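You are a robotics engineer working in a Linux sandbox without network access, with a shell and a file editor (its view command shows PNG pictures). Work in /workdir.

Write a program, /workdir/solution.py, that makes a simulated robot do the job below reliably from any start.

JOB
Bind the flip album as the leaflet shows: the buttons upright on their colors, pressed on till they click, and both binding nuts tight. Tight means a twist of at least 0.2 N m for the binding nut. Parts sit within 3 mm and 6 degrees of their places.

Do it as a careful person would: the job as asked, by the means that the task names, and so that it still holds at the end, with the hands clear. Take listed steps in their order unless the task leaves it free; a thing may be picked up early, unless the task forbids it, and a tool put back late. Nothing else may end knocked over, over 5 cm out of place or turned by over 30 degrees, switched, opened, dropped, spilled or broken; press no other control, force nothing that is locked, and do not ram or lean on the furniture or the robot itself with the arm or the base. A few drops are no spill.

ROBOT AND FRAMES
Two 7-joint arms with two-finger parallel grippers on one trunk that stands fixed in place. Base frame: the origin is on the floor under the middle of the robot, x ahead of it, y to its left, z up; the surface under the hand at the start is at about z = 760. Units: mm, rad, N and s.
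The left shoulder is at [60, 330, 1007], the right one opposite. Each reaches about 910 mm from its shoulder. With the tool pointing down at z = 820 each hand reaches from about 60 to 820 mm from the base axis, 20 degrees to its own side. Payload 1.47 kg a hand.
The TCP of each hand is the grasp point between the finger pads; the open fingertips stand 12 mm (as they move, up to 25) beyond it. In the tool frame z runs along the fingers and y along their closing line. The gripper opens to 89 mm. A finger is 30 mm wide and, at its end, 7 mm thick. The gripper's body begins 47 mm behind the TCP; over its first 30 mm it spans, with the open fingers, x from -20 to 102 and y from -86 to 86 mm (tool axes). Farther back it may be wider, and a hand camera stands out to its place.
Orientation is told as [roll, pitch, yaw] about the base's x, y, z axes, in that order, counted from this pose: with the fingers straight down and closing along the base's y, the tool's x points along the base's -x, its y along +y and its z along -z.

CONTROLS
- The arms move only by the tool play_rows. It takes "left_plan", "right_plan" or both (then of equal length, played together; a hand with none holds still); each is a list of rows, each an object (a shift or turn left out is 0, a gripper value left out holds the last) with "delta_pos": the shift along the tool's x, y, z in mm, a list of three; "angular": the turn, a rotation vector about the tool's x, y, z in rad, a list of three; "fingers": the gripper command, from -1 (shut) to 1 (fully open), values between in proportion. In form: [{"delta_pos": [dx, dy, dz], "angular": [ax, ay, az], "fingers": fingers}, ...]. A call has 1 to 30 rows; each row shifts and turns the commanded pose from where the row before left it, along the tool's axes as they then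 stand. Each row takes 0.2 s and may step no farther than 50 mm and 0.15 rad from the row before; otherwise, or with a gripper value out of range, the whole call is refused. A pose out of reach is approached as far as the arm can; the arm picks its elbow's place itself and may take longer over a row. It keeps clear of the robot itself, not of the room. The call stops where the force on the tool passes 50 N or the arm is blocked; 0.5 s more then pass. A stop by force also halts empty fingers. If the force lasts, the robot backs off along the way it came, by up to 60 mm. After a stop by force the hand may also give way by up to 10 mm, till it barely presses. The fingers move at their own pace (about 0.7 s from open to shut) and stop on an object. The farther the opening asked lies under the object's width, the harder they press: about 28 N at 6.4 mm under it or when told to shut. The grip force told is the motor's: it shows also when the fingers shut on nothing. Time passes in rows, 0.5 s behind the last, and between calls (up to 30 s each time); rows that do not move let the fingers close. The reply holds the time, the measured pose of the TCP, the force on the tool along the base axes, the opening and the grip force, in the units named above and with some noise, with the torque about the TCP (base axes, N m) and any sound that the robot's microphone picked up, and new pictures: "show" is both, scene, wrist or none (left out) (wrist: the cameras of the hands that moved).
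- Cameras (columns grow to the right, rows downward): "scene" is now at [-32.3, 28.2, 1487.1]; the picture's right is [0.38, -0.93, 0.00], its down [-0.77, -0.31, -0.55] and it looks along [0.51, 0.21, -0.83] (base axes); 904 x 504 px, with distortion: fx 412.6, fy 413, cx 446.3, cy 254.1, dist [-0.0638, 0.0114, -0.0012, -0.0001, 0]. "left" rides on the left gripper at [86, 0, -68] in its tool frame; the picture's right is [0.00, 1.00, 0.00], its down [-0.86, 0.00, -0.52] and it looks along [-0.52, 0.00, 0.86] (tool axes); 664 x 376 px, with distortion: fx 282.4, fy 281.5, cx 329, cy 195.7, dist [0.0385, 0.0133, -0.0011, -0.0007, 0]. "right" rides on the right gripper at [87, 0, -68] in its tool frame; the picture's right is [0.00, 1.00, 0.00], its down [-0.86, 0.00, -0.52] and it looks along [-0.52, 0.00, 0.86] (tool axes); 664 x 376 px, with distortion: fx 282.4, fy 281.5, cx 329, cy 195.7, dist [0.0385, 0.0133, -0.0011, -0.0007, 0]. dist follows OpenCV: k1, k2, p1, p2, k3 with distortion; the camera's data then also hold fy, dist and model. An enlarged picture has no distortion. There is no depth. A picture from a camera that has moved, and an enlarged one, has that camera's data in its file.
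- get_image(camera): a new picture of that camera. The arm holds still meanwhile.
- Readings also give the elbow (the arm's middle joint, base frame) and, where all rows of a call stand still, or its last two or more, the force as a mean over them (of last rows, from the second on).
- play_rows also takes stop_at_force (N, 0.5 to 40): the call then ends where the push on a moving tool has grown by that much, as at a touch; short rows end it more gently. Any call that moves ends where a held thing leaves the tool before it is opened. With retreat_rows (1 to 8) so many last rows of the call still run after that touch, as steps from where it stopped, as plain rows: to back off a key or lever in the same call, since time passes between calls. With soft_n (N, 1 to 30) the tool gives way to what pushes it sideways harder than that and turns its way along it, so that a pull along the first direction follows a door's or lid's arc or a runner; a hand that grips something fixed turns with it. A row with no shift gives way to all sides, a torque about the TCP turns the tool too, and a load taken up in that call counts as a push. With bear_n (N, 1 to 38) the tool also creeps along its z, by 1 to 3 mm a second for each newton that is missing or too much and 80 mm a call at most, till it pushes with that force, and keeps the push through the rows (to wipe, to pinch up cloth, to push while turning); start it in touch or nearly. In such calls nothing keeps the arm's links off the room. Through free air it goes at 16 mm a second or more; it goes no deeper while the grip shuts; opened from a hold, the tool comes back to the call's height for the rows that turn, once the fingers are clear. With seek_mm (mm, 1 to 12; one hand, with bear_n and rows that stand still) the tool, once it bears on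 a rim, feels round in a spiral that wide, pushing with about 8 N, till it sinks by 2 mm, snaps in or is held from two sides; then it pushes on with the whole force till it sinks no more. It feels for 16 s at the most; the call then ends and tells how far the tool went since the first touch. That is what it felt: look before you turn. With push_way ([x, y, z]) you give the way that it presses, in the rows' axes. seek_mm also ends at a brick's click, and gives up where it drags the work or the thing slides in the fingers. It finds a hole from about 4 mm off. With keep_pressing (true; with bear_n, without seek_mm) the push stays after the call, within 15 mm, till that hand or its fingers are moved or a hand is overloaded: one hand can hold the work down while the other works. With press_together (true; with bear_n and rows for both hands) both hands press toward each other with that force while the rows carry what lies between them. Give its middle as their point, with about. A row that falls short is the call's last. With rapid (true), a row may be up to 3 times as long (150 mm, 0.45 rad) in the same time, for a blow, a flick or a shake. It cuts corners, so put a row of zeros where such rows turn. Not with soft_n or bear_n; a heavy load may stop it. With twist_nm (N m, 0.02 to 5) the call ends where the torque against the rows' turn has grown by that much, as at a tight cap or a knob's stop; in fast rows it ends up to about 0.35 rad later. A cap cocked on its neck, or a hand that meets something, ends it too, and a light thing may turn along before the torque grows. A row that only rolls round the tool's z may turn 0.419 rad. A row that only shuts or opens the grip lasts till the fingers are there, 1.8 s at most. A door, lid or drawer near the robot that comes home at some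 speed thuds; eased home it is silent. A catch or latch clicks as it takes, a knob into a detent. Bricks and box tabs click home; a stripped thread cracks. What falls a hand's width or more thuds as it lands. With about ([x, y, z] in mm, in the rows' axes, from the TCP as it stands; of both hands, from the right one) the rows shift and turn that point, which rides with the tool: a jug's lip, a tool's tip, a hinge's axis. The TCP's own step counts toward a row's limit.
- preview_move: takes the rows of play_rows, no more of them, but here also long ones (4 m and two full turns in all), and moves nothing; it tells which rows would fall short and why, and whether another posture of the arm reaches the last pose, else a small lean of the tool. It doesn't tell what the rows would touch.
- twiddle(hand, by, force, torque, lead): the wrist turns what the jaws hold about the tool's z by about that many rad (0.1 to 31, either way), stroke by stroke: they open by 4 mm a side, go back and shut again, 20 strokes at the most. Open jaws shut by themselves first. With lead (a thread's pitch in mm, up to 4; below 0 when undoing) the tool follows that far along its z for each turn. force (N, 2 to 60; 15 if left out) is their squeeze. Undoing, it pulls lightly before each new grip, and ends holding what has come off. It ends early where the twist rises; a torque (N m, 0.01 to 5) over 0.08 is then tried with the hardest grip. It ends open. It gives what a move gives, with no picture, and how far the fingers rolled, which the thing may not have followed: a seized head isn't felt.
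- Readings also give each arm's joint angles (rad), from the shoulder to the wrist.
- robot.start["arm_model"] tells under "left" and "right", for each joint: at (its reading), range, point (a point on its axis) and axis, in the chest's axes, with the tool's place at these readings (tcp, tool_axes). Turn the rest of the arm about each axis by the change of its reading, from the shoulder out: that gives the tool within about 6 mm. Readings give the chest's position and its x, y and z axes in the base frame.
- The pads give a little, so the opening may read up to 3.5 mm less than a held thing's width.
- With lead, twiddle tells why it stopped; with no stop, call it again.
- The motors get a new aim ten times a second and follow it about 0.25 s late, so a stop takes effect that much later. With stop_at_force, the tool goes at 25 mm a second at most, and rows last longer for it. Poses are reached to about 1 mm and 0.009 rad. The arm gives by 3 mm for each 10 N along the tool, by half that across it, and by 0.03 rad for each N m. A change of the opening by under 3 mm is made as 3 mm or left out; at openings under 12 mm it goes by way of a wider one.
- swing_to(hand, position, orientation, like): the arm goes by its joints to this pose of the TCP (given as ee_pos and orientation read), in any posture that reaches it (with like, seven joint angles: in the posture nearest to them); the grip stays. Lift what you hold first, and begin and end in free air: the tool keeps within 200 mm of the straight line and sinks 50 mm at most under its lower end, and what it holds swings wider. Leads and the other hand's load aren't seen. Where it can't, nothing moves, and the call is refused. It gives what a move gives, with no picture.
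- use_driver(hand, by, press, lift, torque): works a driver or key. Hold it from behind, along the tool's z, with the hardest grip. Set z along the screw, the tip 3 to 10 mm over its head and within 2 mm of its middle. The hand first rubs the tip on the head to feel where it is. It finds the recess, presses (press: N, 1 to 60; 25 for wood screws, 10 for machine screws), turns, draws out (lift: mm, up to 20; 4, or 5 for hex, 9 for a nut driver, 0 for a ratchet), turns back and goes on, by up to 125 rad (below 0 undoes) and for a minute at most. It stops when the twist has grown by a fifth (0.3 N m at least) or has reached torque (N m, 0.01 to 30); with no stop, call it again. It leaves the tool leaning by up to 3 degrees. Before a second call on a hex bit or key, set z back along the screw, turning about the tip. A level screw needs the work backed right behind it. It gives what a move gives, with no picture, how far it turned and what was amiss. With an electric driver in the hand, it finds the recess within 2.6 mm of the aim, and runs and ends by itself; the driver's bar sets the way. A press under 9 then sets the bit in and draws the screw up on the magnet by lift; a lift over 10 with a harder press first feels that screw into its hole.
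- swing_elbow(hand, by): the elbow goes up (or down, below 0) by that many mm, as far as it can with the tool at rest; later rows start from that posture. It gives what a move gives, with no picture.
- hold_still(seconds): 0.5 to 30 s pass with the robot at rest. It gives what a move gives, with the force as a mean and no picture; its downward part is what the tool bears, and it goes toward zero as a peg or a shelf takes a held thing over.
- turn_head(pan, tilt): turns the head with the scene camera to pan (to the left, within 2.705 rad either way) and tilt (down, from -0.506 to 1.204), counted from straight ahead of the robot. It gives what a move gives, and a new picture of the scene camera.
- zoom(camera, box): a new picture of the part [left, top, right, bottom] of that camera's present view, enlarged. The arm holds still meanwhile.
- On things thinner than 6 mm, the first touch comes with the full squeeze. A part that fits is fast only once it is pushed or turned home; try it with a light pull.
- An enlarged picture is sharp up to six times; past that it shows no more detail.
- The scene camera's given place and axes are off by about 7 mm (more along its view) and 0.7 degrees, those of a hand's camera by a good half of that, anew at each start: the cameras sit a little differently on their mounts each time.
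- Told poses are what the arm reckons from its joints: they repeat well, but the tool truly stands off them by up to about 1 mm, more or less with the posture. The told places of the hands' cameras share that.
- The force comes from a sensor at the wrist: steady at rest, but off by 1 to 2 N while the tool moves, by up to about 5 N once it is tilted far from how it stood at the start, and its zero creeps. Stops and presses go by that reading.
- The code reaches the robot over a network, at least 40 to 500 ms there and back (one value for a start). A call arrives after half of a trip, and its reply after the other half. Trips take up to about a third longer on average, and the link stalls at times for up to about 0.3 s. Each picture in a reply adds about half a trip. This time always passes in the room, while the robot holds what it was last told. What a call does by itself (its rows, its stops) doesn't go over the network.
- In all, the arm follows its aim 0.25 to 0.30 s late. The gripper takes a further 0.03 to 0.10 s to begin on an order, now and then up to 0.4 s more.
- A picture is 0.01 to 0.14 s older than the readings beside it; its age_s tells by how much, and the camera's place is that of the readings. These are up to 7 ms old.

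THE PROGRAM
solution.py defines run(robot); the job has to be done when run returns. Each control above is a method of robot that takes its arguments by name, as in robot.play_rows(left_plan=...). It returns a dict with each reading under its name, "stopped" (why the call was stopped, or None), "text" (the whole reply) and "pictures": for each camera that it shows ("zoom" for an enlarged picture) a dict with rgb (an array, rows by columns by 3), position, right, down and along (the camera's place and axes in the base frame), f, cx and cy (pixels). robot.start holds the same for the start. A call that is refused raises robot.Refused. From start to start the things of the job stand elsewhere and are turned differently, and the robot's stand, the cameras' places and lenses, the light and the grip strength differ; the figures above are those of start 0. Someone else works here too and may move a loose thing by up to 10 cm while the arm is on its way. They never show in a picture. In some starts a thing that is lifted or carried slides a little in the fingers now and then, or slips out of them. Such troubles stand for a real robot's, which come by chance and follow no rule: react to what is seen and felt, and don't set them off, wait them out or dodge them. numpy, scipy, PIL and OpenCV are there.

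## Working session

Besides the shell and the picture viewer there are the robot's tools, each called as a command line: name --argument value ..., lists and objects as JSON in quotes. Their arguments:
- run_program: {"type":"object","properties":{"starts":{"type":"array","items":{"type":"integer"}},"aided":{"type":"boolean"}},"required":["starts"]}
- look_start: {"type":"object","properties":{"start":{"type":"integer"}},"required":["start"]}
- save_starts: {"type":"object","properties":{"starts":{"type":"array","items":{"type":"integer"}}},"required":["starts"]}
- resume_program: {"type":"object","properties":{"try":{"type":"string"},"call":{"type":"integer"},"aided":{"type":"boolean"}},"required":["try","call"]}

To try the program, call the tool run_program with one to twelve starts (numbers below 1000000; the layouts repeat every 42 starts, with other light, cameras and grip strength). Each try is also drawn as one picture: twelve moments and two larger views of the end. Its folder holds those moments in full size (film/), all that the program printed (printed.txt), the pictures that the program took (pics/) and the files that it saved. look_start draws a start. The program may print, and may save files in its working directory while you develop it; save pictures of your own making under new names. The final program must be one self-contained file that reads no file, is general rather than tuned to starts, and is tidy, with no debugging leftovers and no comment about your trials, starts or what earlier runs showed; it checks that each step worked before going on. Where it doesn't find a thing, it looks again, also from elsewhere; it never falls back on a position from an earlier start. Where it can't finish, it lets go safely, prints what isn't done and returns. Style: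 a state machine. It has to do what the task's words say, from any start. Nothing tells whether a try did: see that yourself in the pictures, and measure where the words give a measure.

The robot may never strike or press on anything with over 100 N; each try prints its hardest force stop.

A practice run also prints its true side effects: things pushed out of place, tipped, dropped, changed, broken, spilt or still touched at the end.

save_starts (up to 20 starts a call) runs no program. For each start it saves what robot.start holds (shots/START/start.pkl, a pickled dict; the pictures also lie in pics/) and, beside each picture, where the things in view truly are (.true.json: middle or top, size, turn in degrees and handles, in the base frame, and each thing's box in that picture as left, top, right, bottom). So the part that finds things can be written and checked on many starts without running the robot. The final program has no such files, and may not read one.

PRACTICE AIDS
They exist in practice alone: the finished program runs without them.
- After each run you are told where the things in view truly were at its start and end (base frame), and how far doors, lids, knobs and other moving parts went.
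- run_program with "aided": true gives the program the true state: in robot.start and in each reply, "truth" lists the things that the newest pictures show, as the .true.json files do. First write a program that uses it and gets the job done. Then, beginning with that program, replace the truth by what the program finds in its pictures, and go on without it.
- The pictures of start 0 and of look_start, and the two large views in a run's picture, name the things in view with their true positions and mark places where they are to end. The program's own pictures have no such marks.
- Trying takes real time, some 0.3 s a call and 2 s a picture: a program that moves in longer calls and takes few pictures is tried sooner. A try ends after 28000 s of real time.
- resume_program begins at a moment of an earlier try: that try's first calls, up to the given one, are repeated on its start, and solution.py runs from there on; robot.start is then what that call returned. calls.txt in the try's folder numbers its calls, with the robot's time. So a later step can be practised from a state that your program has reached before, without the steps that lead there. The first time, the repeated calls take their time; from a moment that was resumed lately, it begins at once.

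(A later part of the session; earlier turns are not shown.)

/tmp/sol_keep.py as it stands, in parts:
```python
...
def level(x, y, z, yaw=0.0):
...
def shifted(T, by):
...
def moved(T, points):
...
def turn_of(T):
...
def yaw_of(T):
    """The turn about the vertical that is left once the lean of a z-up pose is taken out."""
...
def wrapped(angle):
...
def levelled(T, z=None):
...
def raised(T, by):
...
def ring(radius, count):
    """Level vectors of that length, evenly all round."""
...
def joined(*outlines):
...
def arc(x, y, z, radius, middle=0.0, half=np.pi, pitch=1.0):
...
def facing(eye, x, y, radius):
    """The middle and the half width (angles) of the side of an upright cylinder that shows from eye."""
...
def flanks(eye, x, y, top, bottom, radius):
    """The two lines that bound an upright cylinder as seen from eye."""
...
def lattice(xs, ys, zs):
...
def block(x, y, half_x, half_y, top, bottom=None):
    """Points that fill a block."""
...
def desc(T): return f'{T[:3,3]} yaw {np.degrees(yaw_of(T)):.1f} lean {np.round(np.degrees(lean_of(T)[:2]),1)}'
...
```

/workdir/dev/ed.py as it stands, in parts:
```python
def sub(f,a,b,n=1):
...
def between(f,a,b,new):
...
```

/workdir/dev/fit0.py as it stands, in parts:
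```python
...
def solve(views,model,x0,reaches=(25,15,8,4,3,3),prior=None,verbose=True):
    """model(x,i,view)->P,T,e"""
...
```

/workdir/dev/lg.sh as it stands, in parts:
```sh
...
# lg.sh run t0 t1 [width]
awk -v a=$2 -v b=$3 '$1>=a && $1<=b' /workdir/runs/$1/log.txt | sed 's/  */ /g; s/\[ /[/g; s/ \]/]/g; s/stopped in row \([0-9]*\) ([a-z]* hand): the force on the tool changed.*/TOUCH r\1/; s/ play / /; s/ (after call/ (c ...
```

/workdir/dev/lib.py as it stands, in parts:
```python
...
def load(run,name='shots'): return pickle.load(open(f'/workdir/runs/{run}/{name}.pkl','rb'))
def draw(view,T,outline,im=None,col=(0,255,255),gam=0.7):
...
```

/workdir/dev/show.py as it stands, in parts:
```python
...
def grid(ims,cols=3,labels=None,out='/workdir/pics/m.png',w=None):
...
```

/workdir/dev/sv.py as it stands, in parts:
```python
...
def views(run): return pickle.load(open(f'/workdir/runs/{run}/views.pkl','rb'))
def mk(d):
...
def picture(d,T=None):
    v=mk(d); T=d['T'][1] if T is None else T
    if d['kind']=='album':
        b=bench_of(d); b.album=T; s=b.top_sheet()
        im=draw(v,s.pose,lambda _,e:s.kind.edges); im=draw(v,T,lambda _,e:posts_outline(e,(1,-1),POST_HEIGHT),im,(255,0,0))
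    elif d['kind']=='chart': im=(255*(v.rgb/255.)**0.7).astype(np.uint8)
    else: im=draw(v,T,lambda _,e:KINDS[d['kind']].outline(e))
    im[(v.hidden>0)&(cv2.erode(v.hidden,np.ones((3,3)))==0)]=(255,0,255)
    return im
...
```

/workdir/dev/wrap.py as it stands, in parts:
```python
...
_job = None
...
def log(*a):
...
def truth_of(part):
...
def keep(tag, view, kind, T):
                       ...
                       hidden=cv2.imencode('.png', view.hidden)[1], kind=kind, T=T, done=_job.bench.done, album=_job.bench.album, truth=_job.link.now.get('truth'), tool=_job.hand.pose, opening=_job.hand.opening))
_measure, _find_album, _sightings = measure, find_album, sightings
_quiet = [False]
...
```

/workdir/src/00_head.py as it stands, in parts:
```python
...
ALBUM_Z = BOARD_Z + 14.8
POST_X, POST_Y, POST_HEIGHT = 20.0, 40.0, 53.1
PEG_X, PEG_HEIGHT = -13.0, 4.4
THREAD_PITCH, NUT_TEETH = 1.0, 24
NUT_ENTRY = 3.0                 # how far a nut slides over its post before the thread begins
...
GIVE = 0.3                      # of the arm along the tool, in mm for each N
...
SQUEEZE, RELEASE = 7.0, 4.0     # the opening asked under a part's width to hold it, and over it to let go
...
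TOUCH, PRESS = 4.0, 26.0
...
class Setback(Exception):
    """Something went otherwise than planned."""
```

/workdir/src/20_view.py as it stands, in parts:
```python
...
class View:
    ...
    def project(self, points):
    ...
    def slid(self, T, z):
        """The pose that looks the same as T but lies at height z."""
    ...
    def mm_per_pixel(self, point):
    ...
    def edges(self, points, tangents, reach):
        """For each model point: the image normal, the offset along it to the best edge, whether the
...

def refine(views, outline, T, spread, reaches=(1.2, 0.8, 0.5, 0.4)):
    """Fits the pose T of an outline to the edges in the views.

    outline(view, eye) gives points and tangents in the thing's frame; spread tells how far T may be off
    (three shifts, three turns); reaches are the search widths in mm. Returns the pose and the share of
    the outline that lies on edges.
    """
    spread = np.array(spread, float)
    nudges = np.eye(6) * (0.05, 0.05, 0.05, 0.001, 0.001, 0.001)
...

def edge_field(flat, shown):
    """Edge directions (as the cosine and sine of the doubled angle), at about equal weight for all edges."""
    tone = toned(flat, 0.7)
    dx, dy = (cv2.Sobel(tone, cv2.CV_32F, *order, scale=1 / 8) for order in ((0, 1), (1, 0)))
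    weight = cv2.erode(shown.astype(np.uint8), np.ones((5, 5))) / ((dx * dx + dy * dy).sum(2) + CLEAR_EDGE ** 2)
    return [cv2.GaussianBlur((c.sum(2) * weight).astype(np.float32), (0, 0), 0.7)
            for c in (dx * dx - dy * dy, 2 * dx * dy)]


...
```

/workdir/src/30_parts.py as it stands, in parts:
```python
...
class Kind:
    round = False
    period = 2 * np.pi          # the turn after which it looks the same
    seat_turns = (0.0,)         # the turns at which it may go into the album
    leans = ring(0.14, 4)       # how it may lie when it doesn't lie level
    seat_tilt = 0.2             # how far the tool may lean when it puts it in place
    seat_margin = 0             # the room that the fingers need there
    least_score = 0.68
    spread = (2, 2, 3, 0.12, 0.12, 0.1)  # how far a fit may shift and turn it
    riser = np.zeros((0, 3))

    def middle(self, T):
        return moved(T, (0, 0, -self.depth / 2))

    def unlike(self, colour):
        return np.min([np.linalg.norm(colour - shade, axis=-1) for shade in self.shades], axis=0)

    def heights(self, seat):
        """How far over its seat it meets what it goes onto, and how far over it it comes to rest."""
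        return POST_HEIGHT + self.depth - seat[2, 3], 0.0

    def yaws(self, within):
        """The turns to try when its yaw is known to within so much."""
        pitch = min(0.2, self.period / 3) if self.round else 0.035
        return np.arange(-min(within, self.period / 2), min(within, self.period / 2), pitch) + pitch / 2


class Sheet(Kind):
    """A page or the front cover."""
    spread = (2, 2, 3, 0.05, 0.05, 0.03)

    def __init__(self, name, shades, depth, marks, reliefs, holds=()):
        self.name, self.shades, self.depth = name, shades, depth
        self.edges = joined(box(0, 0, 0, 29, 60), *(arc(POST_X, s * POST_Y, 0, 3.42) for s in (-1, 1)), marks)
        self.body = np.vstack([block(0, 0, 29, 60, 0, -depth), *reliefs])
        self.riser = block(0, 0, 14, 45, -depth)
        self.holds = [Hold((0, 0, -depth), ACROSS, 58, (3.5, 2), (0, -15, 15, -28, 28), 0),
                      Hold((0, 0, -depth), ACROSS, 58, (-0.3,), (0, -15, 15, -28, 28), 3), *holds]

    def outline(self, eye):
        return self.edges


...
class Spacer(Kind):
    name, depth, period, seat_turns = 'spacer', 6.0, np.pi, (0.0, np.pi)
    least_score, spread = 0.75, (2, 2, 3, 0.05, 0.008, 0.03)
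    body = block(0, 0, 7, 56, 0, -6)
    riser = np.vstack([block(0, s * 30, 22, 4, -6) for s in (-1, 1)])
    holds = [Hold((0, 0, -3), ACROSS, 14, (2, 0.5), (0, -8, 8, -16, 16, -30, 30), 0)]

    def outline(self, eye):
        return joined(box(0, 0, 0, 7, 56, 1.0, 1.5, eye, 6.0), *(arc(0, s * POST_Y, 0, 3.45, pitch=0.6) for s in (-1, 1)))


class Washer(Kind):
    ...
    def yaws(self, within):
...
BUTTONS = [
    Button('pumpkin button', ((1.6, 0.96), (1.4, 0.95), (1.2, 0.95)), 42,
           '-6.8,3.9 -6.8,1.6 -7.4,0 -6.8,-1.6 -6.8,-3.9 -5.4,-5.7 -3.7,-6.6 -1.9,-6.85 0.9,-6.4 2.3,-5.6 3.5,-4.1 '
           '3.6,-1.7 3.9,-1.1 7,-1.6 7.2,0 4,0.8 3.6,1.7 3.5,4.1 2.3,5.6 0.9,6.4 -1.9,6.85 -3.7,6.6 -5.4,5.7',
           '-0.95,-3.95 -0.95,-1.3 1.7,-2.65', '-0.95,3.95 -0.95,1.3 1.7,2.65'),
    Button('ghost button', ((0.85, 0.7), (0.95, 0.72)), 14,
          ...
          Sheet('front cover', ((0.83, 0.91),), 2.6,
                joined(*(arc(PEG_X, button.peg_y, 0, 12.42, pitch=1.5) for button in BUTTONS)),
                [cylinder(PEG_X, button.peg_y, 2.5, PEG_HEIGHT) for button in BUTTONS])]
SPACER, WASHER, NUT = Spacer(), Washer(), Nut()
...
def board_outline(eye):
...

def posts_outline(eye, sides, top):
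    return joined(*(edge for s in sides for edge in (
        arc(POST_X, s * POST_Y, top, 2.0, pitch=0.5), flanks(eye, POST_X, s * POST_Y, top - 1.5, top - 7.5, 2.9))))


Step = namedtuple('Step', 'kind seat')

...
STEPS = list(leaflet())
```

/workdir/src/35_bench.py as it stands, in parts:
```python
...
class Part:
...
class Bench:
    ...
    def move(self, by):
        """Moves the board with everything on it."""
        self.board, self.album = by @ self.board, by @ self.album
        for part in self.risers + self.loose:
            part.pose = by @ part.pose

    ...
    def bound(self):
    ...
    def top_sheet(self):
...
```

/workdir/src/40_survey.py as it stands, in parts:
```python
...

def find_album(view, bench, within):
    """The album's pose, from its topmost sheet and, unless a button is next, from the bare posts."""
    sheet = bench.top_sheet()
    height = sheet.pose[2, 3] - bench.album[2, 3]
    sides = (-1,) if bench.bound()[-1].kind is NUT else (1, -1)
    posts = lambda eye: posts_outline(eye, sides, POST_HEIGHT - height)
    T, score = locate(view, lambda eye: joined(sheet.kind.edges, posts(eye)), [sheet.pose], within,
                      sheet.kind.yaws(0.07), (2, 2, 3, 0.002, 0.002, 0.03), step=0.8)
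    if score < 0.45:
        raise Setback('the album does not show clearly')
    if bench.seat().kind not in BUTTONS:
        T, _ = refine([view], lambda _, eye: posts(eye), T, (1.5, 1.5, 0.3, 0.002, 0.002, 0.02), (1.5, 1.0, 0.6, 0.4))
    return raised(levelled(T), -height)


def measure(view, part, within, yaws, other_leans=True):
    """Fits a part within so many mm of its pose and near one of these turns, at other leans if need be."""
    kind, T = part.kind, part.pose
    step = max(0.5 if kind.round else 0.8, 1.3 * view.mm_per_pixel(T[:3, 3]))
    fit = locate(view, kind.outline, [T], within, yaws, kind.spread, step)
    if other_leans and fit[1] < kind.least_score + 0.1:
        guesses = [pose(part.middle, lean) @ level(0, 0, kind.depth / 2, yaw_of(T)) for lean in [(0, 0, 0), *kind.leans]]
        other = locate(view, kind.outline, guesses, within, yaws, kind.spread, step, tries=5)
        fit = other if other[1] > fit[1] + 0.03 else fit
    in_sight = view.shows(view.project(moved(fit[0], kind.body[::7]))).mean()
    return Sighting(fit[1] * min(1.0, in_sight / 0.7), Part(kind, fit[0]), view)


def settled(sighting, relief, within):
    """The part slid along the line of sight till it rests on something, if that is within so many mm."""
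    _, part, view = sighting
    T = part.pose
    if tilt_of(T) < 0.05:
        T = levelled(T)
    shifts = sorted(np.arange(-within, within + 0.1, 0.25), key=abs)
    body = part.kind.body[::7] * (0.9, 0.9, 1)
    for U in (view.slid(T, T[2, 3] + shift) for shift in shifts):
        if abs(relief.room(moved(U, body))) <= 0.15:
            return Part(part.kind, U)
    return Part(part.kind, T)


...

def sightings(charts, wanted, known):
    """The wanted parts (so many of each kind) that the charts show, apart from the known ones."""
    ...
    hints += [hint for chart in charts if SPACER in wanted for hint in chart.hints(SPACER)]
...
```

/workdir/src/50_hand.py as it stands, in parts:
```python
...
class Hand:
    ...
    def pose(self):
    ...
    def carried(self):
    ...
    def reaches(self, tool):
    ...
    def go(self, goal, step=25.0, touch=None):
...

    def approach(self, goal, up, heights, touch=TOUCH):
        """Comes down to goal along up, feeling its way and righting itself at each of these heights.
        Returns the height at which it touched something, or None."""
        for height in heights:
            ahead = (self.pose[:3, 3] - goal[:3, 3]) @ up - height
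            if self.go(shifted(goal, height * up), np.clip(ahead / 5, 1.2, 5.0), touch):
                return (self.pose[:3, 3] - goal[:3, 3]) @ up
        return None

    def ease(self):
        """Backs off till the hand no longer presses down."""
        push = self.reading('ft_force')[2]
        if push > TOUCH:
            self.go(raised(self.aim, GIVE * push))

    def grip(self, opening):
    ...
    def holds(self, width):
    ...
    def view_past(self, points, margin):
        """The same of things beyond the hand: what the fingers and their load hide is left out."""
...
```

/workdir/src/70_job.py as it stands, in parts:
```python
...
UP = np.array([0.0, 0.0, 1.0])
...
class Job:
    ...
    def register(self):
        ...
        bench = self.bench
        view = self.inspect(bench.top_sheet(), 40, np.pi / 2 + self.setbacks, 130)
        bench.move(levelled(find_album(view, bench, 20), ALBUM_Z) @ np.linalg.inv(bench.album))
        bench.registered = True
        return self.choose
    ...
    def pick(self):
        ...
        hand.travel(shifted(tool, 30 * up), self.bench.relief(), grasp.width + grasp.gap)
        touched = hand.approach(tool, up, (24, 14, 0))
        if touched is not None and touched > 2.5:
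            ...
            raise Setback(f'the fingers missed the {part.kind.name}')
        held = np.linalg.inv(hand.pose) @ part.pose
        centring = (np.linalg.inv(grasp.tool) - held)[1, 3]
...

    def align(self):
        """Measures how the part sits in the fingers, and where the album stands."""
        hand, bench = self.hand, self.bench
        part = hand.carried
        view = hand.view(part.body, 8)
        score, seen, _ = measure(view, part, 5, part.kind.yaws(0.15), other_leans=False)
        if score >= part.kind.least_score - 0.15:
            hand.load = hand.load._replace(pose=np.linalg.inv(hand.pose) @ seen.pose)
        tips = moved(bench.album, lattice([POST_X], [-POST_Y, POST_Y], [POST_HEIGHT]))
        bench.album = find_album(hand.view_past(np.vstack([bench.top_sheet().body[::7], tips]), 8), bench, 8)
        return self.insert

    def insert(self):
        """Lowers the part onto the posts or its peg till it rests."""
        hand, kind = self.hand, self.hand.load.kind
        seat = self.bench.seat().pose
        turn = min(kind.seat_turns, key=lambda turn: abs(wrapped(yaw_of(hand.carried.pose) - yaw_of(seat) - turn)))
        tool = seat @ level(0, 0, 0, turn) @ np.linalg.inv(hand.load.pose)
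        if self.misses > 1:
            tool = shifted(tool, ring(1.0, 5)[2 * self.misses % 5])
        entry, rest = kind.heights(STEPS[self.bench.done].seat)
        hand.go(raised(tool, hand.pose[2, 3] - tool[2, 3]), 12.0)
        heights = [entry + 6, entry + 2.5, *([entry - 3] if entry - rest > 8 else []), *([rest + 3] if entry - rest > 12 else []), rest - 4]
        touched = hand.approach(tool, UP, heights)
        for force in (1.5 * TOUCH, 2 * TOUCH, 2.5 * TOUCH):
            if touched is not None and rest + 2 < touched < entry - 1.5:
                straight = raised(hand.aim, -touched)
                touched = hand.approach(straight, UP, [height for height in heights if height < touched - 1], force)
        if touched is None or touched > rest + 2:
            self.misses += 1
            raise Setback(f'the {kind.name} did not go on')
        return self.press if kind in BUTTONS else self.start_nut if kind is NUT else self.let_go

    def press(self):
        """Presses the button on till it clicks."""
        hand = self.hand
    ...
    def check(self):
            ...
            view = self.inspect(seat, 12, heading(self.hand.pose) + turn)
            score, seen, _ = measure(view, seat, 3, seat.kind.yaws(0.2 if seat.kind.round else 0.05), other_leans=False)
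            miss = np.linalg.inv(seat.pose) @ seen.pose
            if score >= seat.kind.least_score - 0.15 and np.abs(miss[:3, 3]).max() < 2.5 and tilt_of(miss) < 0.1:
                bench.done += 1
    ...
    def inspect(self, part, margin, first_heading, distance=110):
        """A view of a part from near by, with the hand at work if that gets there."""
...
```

View /workdir/runs/023_start13/x.png

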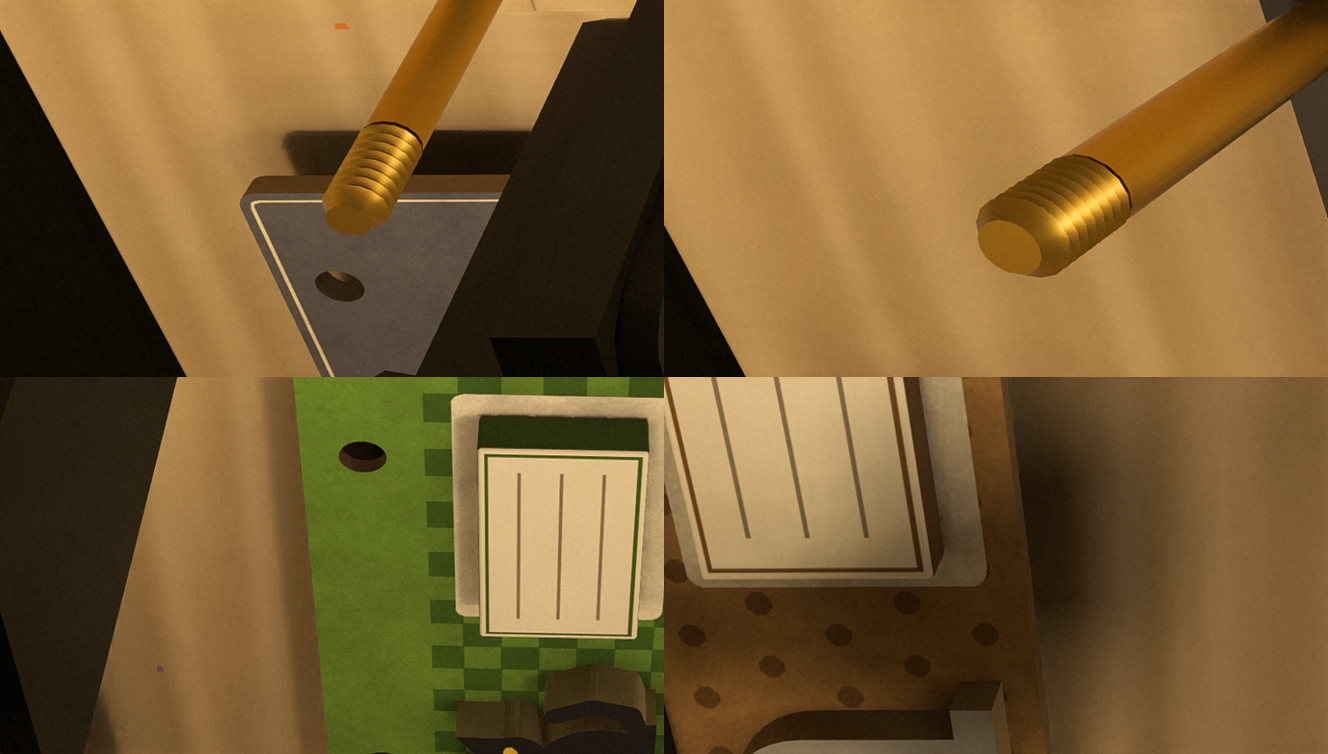

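```bash
cd /workdir; for s in 0 5 13; do grep -h "album#4\|sightings#0\|measure#5\|measure#6" runs/018_start$s/log.txt | sed 's/  */ /g' | cut -c1-170; done; ls /tmp/head*.pkl; cat dev/p1.py | head -40; ls -lt dev | head -12; ls -l --time-style=full-iso runs/018_start13/log.txt src/40_survey.py
```

```text
 7.5 sightings#0 18 of 18 missing []
 27.5 album#4 [0.79, 0.49, 0.95] shift [ 4.53 -3.37 -0.02] [475.06 179.65 780.78] yaw -0.0 lean [0. 0.]
 31.9 measure#5 spacer 0.91 shift [-2.49 3.65 -0.01] turn [-0.43 0.11 2.37] [ 475.07 -140.09 780.99] yaw 0.0 lean [-0.4 0.1] | err [ 0.06 -0.12 -0.01] true yaw -90.0 tilt
 47.5 measure#6 spacer 0.79 shift [ 0.03 0.34 -0.69] turn [ 0.19 0.03 -0.08] [451.53 179.56 849.2 ] yaw -0.0 lean [-0. 0.4] | err [-0.49 0.56 -0.8 ] true yaw -90.0 tilt 1
 310.3 album#41 [0.42, 0.25] shift [0. 0. 0.] [474.26 179.44 780.4 ] yaw -0.0 lean [0. 0.]
 312.4 album#43 [0.44, 0.28] shift [0. 0. 0.] [474.26 179.44 780.4 ] yaw -0.0 lean [0. 0.]
 314.4 album#45 [0.42, 0.29] shift [0. 0. 0.] [474.26 179.44 780.4 ] yaw -0.0 lean [0. 0.]
 316.5 album#47 [0.5, 0.4, 0.73] shift [ 1.28 0.08 -0.27] [475.54 179.52 780.13] yaw -1.1 lean [0. 0.]
 327.3 album#49 [0.63, 0.38, 0.86] shift [-1.09 -1.6 0.48] [474.45 177.92 780.61] yaw -0.2 lean [0. 0.]
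 338.3 measure#50 orange page 0.87 shift [-0.01 0.03 -0.05] turn [ 0.04 0.03 -0.01] [409.83 180.99 845.57] yaw -0.1 lean [-0.3 -1. ] | err [-0.21 -0. -0.33] true yaw -90.
 340.3 measure#52 orange page 0.86 shift [ 0.01 -0.02 0.04] turn [-0.03 -0.01 0.01] [410.51 180.17 845.3 ] yaw -0.1 lean [-0.3 -0.9] | err [ 0.47 0.18 -0.6 ] true yaw -90
 342.6 measure#54 orange page 0.87 shift [ 0.01 -0.05 0.09] turn [-0.07 -0.01 0.03] [410.74 179.93 846.7 ] yaw -0.0 lean [-0.3 -1.4] | err [-0.31 -0.06 -0.21] true yaw -9
 359.9 measure#56 orange page 0.87 shift [0.01 0.08 0.35] turn [ 0.04 -0.81 0.03] [409.44 180.71 847.04] yaw -0.1 lean [-0.3 -1.8] | err [ 0.38 -0.28 1.14] true yaw -90.0
 379.1 measure#58 orange page 0.88 shift [-0.06 -0.05 2.6 ] turn [ 0.41 -5.15 -0.02] [409.77 179.9 849.25] yaw -0.3 lean [ 0.6 -6.9] | err [-0.48 -0.12 0.34] true yaw -90
 390.3 measure#60 orange page 0.87 shift [ 0. 0.04 -0.07] turn [ 0.06 -0.07 -0.03] [409.84 180.47 848.58] yaw -0.2 lean [ 0.4 -7.3] | err [-0.43 0.46 -0.34] true yaw -90.
 4.8 sightings#0 18 of 18 missing []
 27.2 album#4 [0.67, 0.48, 0.85] shift [-5.38 -5.38 1.33] [624.9 78.31 782.13] yaw 0.0 lean [0. 0.]
 48.9 measure#5 spacer 0.94 shift [ 8.64 5.92 -1.05] turn [-0.36 -0.21 1.58] [ 670.02 -241.67 779.95] yaw -0.2 lean [-0.4 -0.2] | err [ 1.03 -1.69 -1.05] true yaw -90.0 t
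 67.2 measure#6 spacer 0.93 shift [-0.83 0.73 -0.78] turn [-0.89 0.08 1.9 ] [ 669.13 -241.35 780.22] yaw 1.7 lean [-0.9 0.1] | err [ 1.12 -1.39 -0.78] true yaw -88.0 tilt
 6.6 sightings#0 18 of 18 missing []
 25.6 album#4 [0.8, 0.51, 0.89] shift [-6.44 -1.24 0.24] [624.24 128.73 781.04] yaw -0.0 lean [0. 0.]
 29.7 measure#5 spacer 0.94 shift [5.93 2.24 0.29] turn [-0.34 -0.41 1.78] [ 536.41 -190.54 781.29] yaw -0.0 lean [-0.3 -0.4] | err [-0.57 -0.56 0.29] true yaw -90.0 tilt
 64.1 measure#6 spacer 0.89 shift [ 7.07 2.37 -0.2 ] turn [-0.19 -0.26 1.37] [ 669.54 -190.12 780.8 ] yaw -0.2 lean [-0.2 -0.3] | err [ 0.55 -0.13 -0.2 ] true yaw -90.0 t
 350.7 album#40 [0.47, 0.61, 0.42] shift [-0.26 1.85 -0.17] [626.47 132.73 783.55] yaw -0.1 lean [0. 0.]
 359.9 album#42 [0.66, 0.55, 0.31] shift [ 0.23 -1.98 -0.04] [626.7 130.75 783.51] yaw 0.4 lean [0. 0.]
 369.2 album#44 [0.46, 0.6, 0.4] shift [ 0.31 1.62 -0.13] [627.01 132.37 783.38] yaw 0.8 lean [0. 0.]
/tmp/head0.pkl
/tmp/head1.pkl
/tmp/head11.pkl
/tmp/head12.pkl
/tmp/head13.pkl
/tmp/head17.pkl
/tmp/head2.pkl
/tmp/head3.pkl
/tmp/head4.pkl
/tmp/head5.pkl
/tmp/head6.pkl
/tmp/head7.pkl
/tmp/head8.pkl
/tmp/head9.pkl
from lib import *
class R:
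    start=pickle.load(open('/workdir/shots/0/start.pkl','rb'))
for s in map(int,sys.argv[1:]):
    vs,B,tr=pickle.load(open(f'/tmp/head{s}.pkl','rb'))
    job=Job(R); job.bench=b=Bench(B)
    for g in sightings(job.head_charts(vs,B),b.wanted(),b.bound()):
        _,part,view=g
        if len(part.kind.riser):
            b.risers.append(Part(part.kind, view.slid(levelled(part.pose), RISER_Z + part.kind.depth))); b.loose.append(b.risers[-1])
        else: b.loose.append(settled(g,b.relief(),15))
    out=[]
    while b.done<18:
        t0=time.time(); seat=b.seat()
        parts=sorted((p for p in b.loose if p.kind is seat.kind),key=lambda p:apart(p.pose,seat.pose))
        plan=next(filter(None,job.plans(parts)),None)
        if plan is None: out.append(f'NONE {seat.kind.name} {desc(np.linalg.inv(B)@parts[0].pose)}'); b.loose.remove(parts[0]); b.done+=1; continue
        g=plan.grasp; b.loose.remove(plan.part)
        v=next(viewpoints(g.hand,b.relief(),plan.part.pose[:3,3]+[0,0,6],heading(plan.part.pose@g.tool),110),None)
        if g.hand is not job.hand: job.hands.reverse()
        dt=time.time()-t0
        out.append(f"{plan.part.kind.name[:3]}{g.hand.name[0].upper()}{'' if plan.binds else '>'}"+(f' t{tool_tilt(plan.part.pose@g.tool):.2f}' if tool_tilt(plan.part.pose@g.tool)>0.01 else '')+(' tight' if g.gap<12 else '')+(f' w{g.width}' if g.width==21.2 else '')+(' NOVIEW' if v is None else '')+(f' {dt:.0f}s' if dt>1 else ''))
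        if plan.binds: b.done+=1
        else: b.loose.append(Part(plan.part.kind,levelled(plan.goal,BOARD_Z+plan.part.kind.depth)))
    print(s,B[:2,3],', '.join(out))
total 240
-rwxr-xr-x 1 agent agent  281 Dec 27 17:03 lg.sh
-rw-r--r-- 1 agent agent 1204 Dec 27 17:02 sv.py
-rw-r--r-- 1 agent agent  609 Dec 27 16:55 sum.py
-rw-r--r-- 1 agent agent  349 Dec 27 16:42 ed.py
-rw-r--r-- 1 agent agent 1648 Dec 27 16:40 p1.py
-rw-r--r-- 1 agent agent 4689 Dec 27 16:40 wrap.py
-rw-r--r-- 1 agent agent  478 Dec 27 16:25 v1.py
-rw-r--r-- 1 agent agent  246 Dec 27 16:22 v7.py
-rw-r--r-- 1 agent agent 1017 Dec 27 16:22 v6.py
-rw-r--r-- 1 agent agent  968 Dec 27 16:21 v4.py
-rw-r--r-- 1 agent agent  870 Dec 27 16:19 v5.py
-rw-r--r-- 1 agent agent 37692 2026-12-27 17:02:01.704926674 +0000 runs/018_start13/log.txt
-rw-r--r-- 1 agent agent  9273 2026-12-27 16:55:37.574342860 +0000 src/40_survey.py
```

```bash
cd /workdir/dev; export OMP_NUM_THREADS=1 OPENBLAS_NUM_THREADS=1; cat > w1.py <<'EOF'
from sv import *
V=views(sys.argv[1]); ims=[]
for d in V[:4]:
    v=mk(d); b=d['T'][0]
    im=draw(v,b,lambda _,e:board_outline(e)); ims.append(im)
print(desc(b))
grid(ims,2)
EOF
python w1.py 018_start13
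```

```text
[630.69 129.97 766.  ] yaw -0.2 lean [0. 0.]
```

View /workdir/pics/m.png

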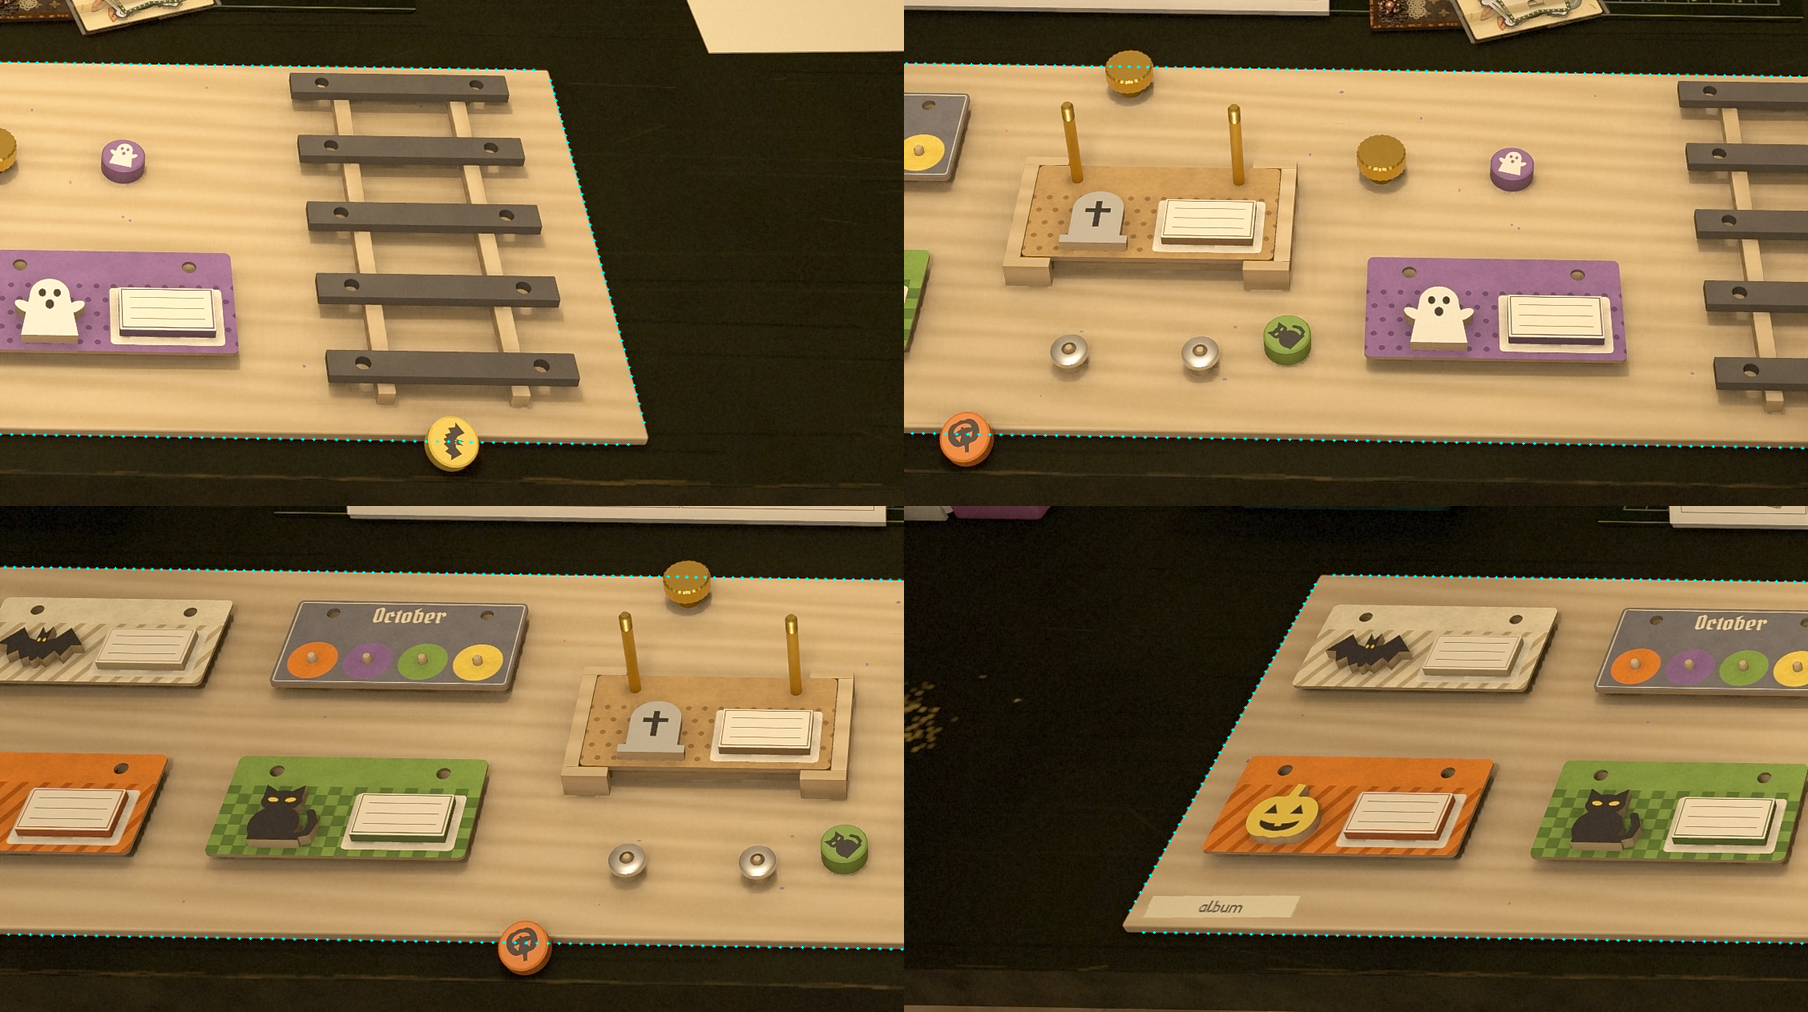

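```bash
cd /workdir; cat > /tmp/e1.py <<'EOF'
from ed import *
sub('35_bench.py', "for part in self.risers + self.loose:", "for part in {*self.risers, *self.loose}:")
# refine: per-view scales
between('20_view.py', "def refine(", "def edge_field", '''def refine(views, outline, T, spread, reaches):
    """Fits the pose T of an outline to the edges in the views.

    outline(view, eye) gives points and tangents in the thing's frame; spread tells how far T may be off
    (three shifts, three turns); reaches are the search widths in mm. Returns the pose and the share of
    the outline that lies on edges.
    """
    spread = np.array(spread, float)
    nudges = np.eye(6) * (0.05, 0.05, 0.05, 0.001, 0.001, 0.001)
    x = np.zeros(6)
    for reach in (*reaches, reaches[-1]):
        now, columns = T @ pose(x[:3], x[3:]), []
        for view in views:
            points, tangents = outline(view, moved(np.linalg.inv(now), view.camera[:3, 3]))
            pixels = max(2.0, reach / view.mm_per_pixel(now[:3, 3]))
            normal, *found = view.edges(moved(now, points), tangents @ now[:3, :3].T, pixels)
            uv = view.project(moved(now, points))
            slopes = [((view.project(moved(T @ pose(*np.split(x + n, 2)), points)) - uv) * normal).sum(1) / n.max()
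                      for n in nudges]
            columns.append((np.array(slopes).T, *found))
        J, gap, shown, clear = map(np.concatenate, zip(*columns))
        if clear.sum() < 8:
            return T, 0.0
        step, scale = np.zeros(6), max(0.5, pixels / 4)
        for _ in range(6):
            weight = clear / (scale ** 2 + (gap - J @ step) ** 2)
            step = np.linalg.solve(J.T @ (J * weight[:, None]) + np.diag(spread ** -2),
                                   J.T @ (gap * weight) - x / spread ** 2)
        x += step
    on_edge = np.abs(gap - J @ step) < max(1.0, 0.15 / views[0].mm_per_pixel(T[:3, 3]))
    return T @ pose(x[:3], x[3:]), clear[on_edge].sum() / shown.sum()


''')
between('30_parts.py', "def posts_outline", "Step = namedtuple", '''def tip_outline(eye):
    """A post's tip: its flat top, the groove under the thread, and the flanks."""
    toward, half = facing(eye, 0, 0, 3)
    return joined(arc(0, 0, 0, 2.0, pitch=0.3), arc(0, 0, -THREAD_LENGTH, 3, toward, half - 0.2, 0.4),
                  flanks(eye, 0, 0, -1.5, -THREAD_LENGTH - 4, 3))


def field_outline(eye):
    """The rim of the coloured field round a peg."""
    return arc(0, 0, 0, FIELD_RADIUS)


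''')
sub('30_parts.py', "arc(PEG_X, button.peg_y, 0, 12.42, pitch=1.5)", "arc(PEG_X, button.peg_y, 0, FIELD_RADIUS, pitch=1.5)")
sub('00_head.py', "PEG_X, PEG_HEIGHT = -13.0, 4.4\nTHREAD_PITCH, NUT_TEETH = 1.0, 24", "PEG_X, PEG_HEIGHT, FIELD_RADIUS = -13.0, 4.4, 12.42\nTHREAD_PITCH, THREAD_LENGTH, NUT_TEETH = 1.0, 8.0, 24")
sub('30_parts.py', "    riser = np.zeros((0, 3))\n", "    riser = holes = np.zeros((0, 3))\n")
sub('30_parts.py', "    spread = (2, 2, 3, 0.05, 0.05, 0.03)\n", "    spread = (2, 2, 3, 0.05, 0.05, 0.03)\n    holes = lattice([POST_X], [-POST_Y, POST_Y], [0])\n")
sub('30_parts.py', "*(arc(POST_X, s * POST_Y, 0, 3.42) for s in (-1, 1)), marks)", "*(arc(*hole, 3.42) for hole in self.holes), marks)")
sub('30_parts.py', "    body = block(0, 0, 7, 56, 0, -6)\n", "    body, holes = block(0, 0, 7, 56, 0, -6), lattice([0], [-POST_Y, POST_Y], [0])\n")
sub('30_parts.py', "*(arc(0, s * POST_Y, 0, 3.45, pitch=0.6) for s in (-1, 1)))", "*(arc(*hole, 3.45, pitch=0.6) for hole in self.holes))")
between('40_survey.py', "def find_album(", "def measure(", '')
sub('40_survey.py', "def settled(", '''def find_mark(hand, outline, T, within):
    """Where a mark on the album shows in a close picture, in the plane of T, where it should be."""
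    view = hand.view_past(moved(T, outline(np.zeros(3))[0]), within)
    found, score = locate(view, outline, [T], within, (0.0,), (2, 2, 0.01, 0.001, 0.001, 0.001), step=0.3)
    if score < 0.4:
        raise Setback('the album does not show clearly')
    return found[:3, 3]


def find_album(hand, bench, within):
    """The album's pose, from the tips of the bare posts and, for a button, from the field that it goes on."""
    album, kind = bench.album, bench.seat().kind
    sides = (-1,) if bench.bound()[-1].kind is NUT else (-1, 1)
    places = lattice([POST_X], POST_Y * np.array(sides), [POST_HEIGHT])
    tips = np.array([find_mark(hand, tip_outline, album @ pose(place), within) for place in places])
    if len(tips) == 2:
        eye, across = (hand.pose @ hand.mount)[:3, 3], tips[1] - tips[0]
        tips = eye + (tips - eye) * 2 * POST_Y / np.linalg.norm(across)
        album = level(0, 0, 0, np.arctan2(-across[0], across[1]))
    album = shifted(album, (tips - moved(album, places)).mean(0))
    if abs(album[2, 3] - ALBUM_Z) > 3.5:
        raise Setback('the posts do not show clearly')
    if kind in BUTTONS:
        field = raised(album @ STEPS[bench.done].seat, -kind.depth)
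        album = shifted(album, find_mark(hand, field_outline, field, 4) - field[:3, 3])
    return album


def settled(''')
sub('70_job.py', '''        view = self.inspect(bench.top_sheet(), 40, np.pi / 2 + self.setbacks, 130)
        bench.move(levelled(find_album(view, bench, 20), ALBUM_Z) @ np.linalg.inv(bench.album))
''', '''        sheet = bench.top_sheet()
        score, seen, view = measure(self.inspect(sheet, 30, np.pi / 2 + self.setbacks, 130), sheet, 20, sheet.kind.yaws(0.07))
        if score < sheet.kind.least_score:
            raise Setback('the album does not show clearly')
        bench.move(view.slid(levelled(seen.pose), sheet.pose[2, 3]) @ np.linalg.inv(sheet.pose))
''')
between('70_job.py', "    def align(", "    def press(", '''    def align(self):
        """Measures how the part sits in the fingers, and where the album stands."""
        hand, part = self.hand, self.hand.carried
        kind = part.kind
        score, seen, _ = measure(hand.view(part.body, 8), part, 5, kind.yaws(0.15), other_leans=False)
        if score >= kind.least_score - 0.15:
            T = seen.pose
            if len(kind.holes):
                views = [hand.view(moved(T, [hole]), 8) for hole in kind.holes]
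                T, _ = refine(views, lambda _, eye: kind.outline(eye), T, (1, 1, 1, 0.004, 0.004, 0.01), (0.8, 0.5, 0.3))
            hand.load = hand.load._replace(pose=np.linalg.inv(hand.pose) @ T)
        self.bench.album = find_album(hand, self.bench, 15 if self.setbacks > self.misses else 6)
        return self.insert

    def insert(self):
        """Lowers the part onto the posts or its peg till it rests."""
        hand, kind = self.hand, self.hand.load.kind
        seat = self.bench.seat().pose
        turn = min(kind.seat_turns, key=lambda turn: abs(wrapped(yaw_of(hand.carried.pose) - yaw_of(seat) - turn)))
        tool = seat @ level(0, 0, 0, turn) @ np.linalg.inv(hand.load.pose)
        if self.misses > 1:
            tool = shifted(tool, ring(1.0, 5)[2 * self.misses % 5])
        entry, rest = kind.heights(STEPS[self.bench.done].seat)
        hand.go(raised(tool, hand.pose[2, 3] - tool[2, 3]), 12.0)
        heights = [entry + 6, entry + 2.5, *([entry - 3] if entry - rest > 8 else []), *([rest + 3] if entry - rest > 12 else []), rest - 2]
        height = hand.approach(tool, UP, heights)
        for force in (1.5 * TOUCH, 2 * TOUCH, 2.5 * TOUCH):
            if rest + 2 < height < entry - 2.5:
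                height = hand.approach(raised(hand.aim, -height), UP, [h for h in heights if h < height - 1], force)
        if height > rest + 2:
            self.misses += 1
            raise Setback(f'the {kind.name} did not go on')
        return self.press if kind in BUTTONS else self.start_nut if kind is NUT else self.let_go

''')
between('50_hand.py', "    def approach(", "    def ease(", '''    def approach(self, goal, up, heights, touch=TOUCH):
        """Comes down along up toward goal, righting itself at each of these heights, till it touches
        something. Returns the height at which it ends."""
        for height in heights:
            ahead = (self.pose[:3, 3] - goal[:3, 3]) @ up - height
            if self.go(shifted(goal, height * up), np.clip(ahead / 5, 1.2, 5.0), touch):
                break
        return (self.pose[:3, 3] - goal[:3, 3]) @ up

''')
between('70_job.py', "        touched = hand.approach(tool, up, (24, 14, 0))", "        held = np.linalg.inv(hand.pose) @ part.pose", '''        if hand.approach(tool, up, (24, 14, 0)) > 2.5:
            self.shunned.append(tool[:3, 1])
            raise Setback(f'the fingers met something over the {part.kind.name}')
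        hand.ease()
        before = hand.pose
        hand.grip(grasp.width - SQUEEZE)
        if not hand.holds(grasp.width) or (hand.pose[:3, 3] - before[:3, 3]) @ up > 2:
            hand.grip(grasp.width + grasp.gap)
            self.shunned.append(tool[:3, 1])
            raise Setback(f'the fingers did not get hold of the {part.kind.name}')
''')
sub('50_hand.py', '''        if push > TOUCH:
            self.go(raised(self.aim, GIVE * push))''', '''        if push > TOUCH / 2:
            self.go(raised(self.aim, GIVE * push))''')
sub('70_job.py', "np.abs(miss[:3, 3]).max() < 2.5 and", "np.all(np.abs(miss[:3, 3]) < (4, 4, 2.5)) and")
sub('70_job.py', "measure(view, seat, 3, seat", "measure(view, seat, 4, seat")

between('/workdir/dev/wrap.py', "def find_album(", "def sightings(", '''def find_mark(hand, outline, T, within):
    global locate
    l0 = locate
    def l1(view, *a, **k):
        o = l0(view, *a, **k)
        log(f'   mark#{len(_views)} {o[1]:.2f} shift', o[0][:3, 3] - T[:3, 3]); keep('mark', view, outline.__name__, (T, o[0])); return o
    locate = l1
    try: return _find_mark(hand, outline, T, within)
    finally: locate = l0
def find_album(hand, bench, within):
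    T = _find_album(hand, bench, within)
    log('   album shift', T[:3, 3] - bench.album[:3, 3], desc(T))
    return T
_refine = refine
def refine(views, outline, T, spread, reaches):
    o = _refine(views, outline, T, spread, reaches)
    if tuple(reaches) == (0.8, 0.5, 0.3):
        k = _job.hand.load.kind
        log(f'   holes#{len(_views)} {o[1]:.2f} shift', o[0][:3, 3] - T[:3, 3], 'turn', np.degrees(turn_of(np.linalg.inv(T) @ o[0])), truth_of(Part(k, o[0])))
        for v in views: keep('holes', v, k.name, (T, o[0]))
    return o
''')
sub('/workdir/dev/wrap.py', "_measure, _find_album, _sightings = measure, find_album, sightings", "_measure, _find_album, _sightings, _find_mark = measure, find_album, sightings, find_mark")
between('/workdir/dev/sv.py', "    if d['kind']=='album':", "    elif d['kind']=='chart'", "    if d['tag']=='mark': im=draw(v,T,lambda _,e:globals()[d['kind']](e))\n")
EOF
PYTHONPATH=dev python /tmp/e1.py && ./build.sh && grep -n "refine(" src/*.py
```

```text
src/20_view.py:85:def refine(views, outline, T, spread, reaches):
src/20_view.py:171:    return max((refine([view], lambda _, eye: outline(eye), T, spread, reaches) for _, T in finds[:tries]),
src/40_survey.py:21:    board, _ = refine(views, lambda _, eye: board_outline(eye), board, BOARD_SPREAD, (25, 20, 14, 10, 6, 4, 2))
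src/40_survey.py:24:    return refine(views, lambda _, eye: board_outline(eye), board, BOARD_SPREAD, (1.5, 1.0))[0]
src/50_hand.py:242:        seen, score = refine(views, lambda view, _: view.outline, np.eye(4), (4, 4, 4, 0.005, 0.005, 0.005),
src/70_job.py:148:                T, _ = refine(views, lambda _, eye: kind.outline(eye), T, (1, 1, 1, 0.004, 0.004, 0.01), (0.8, 0.5, 0.3))
```

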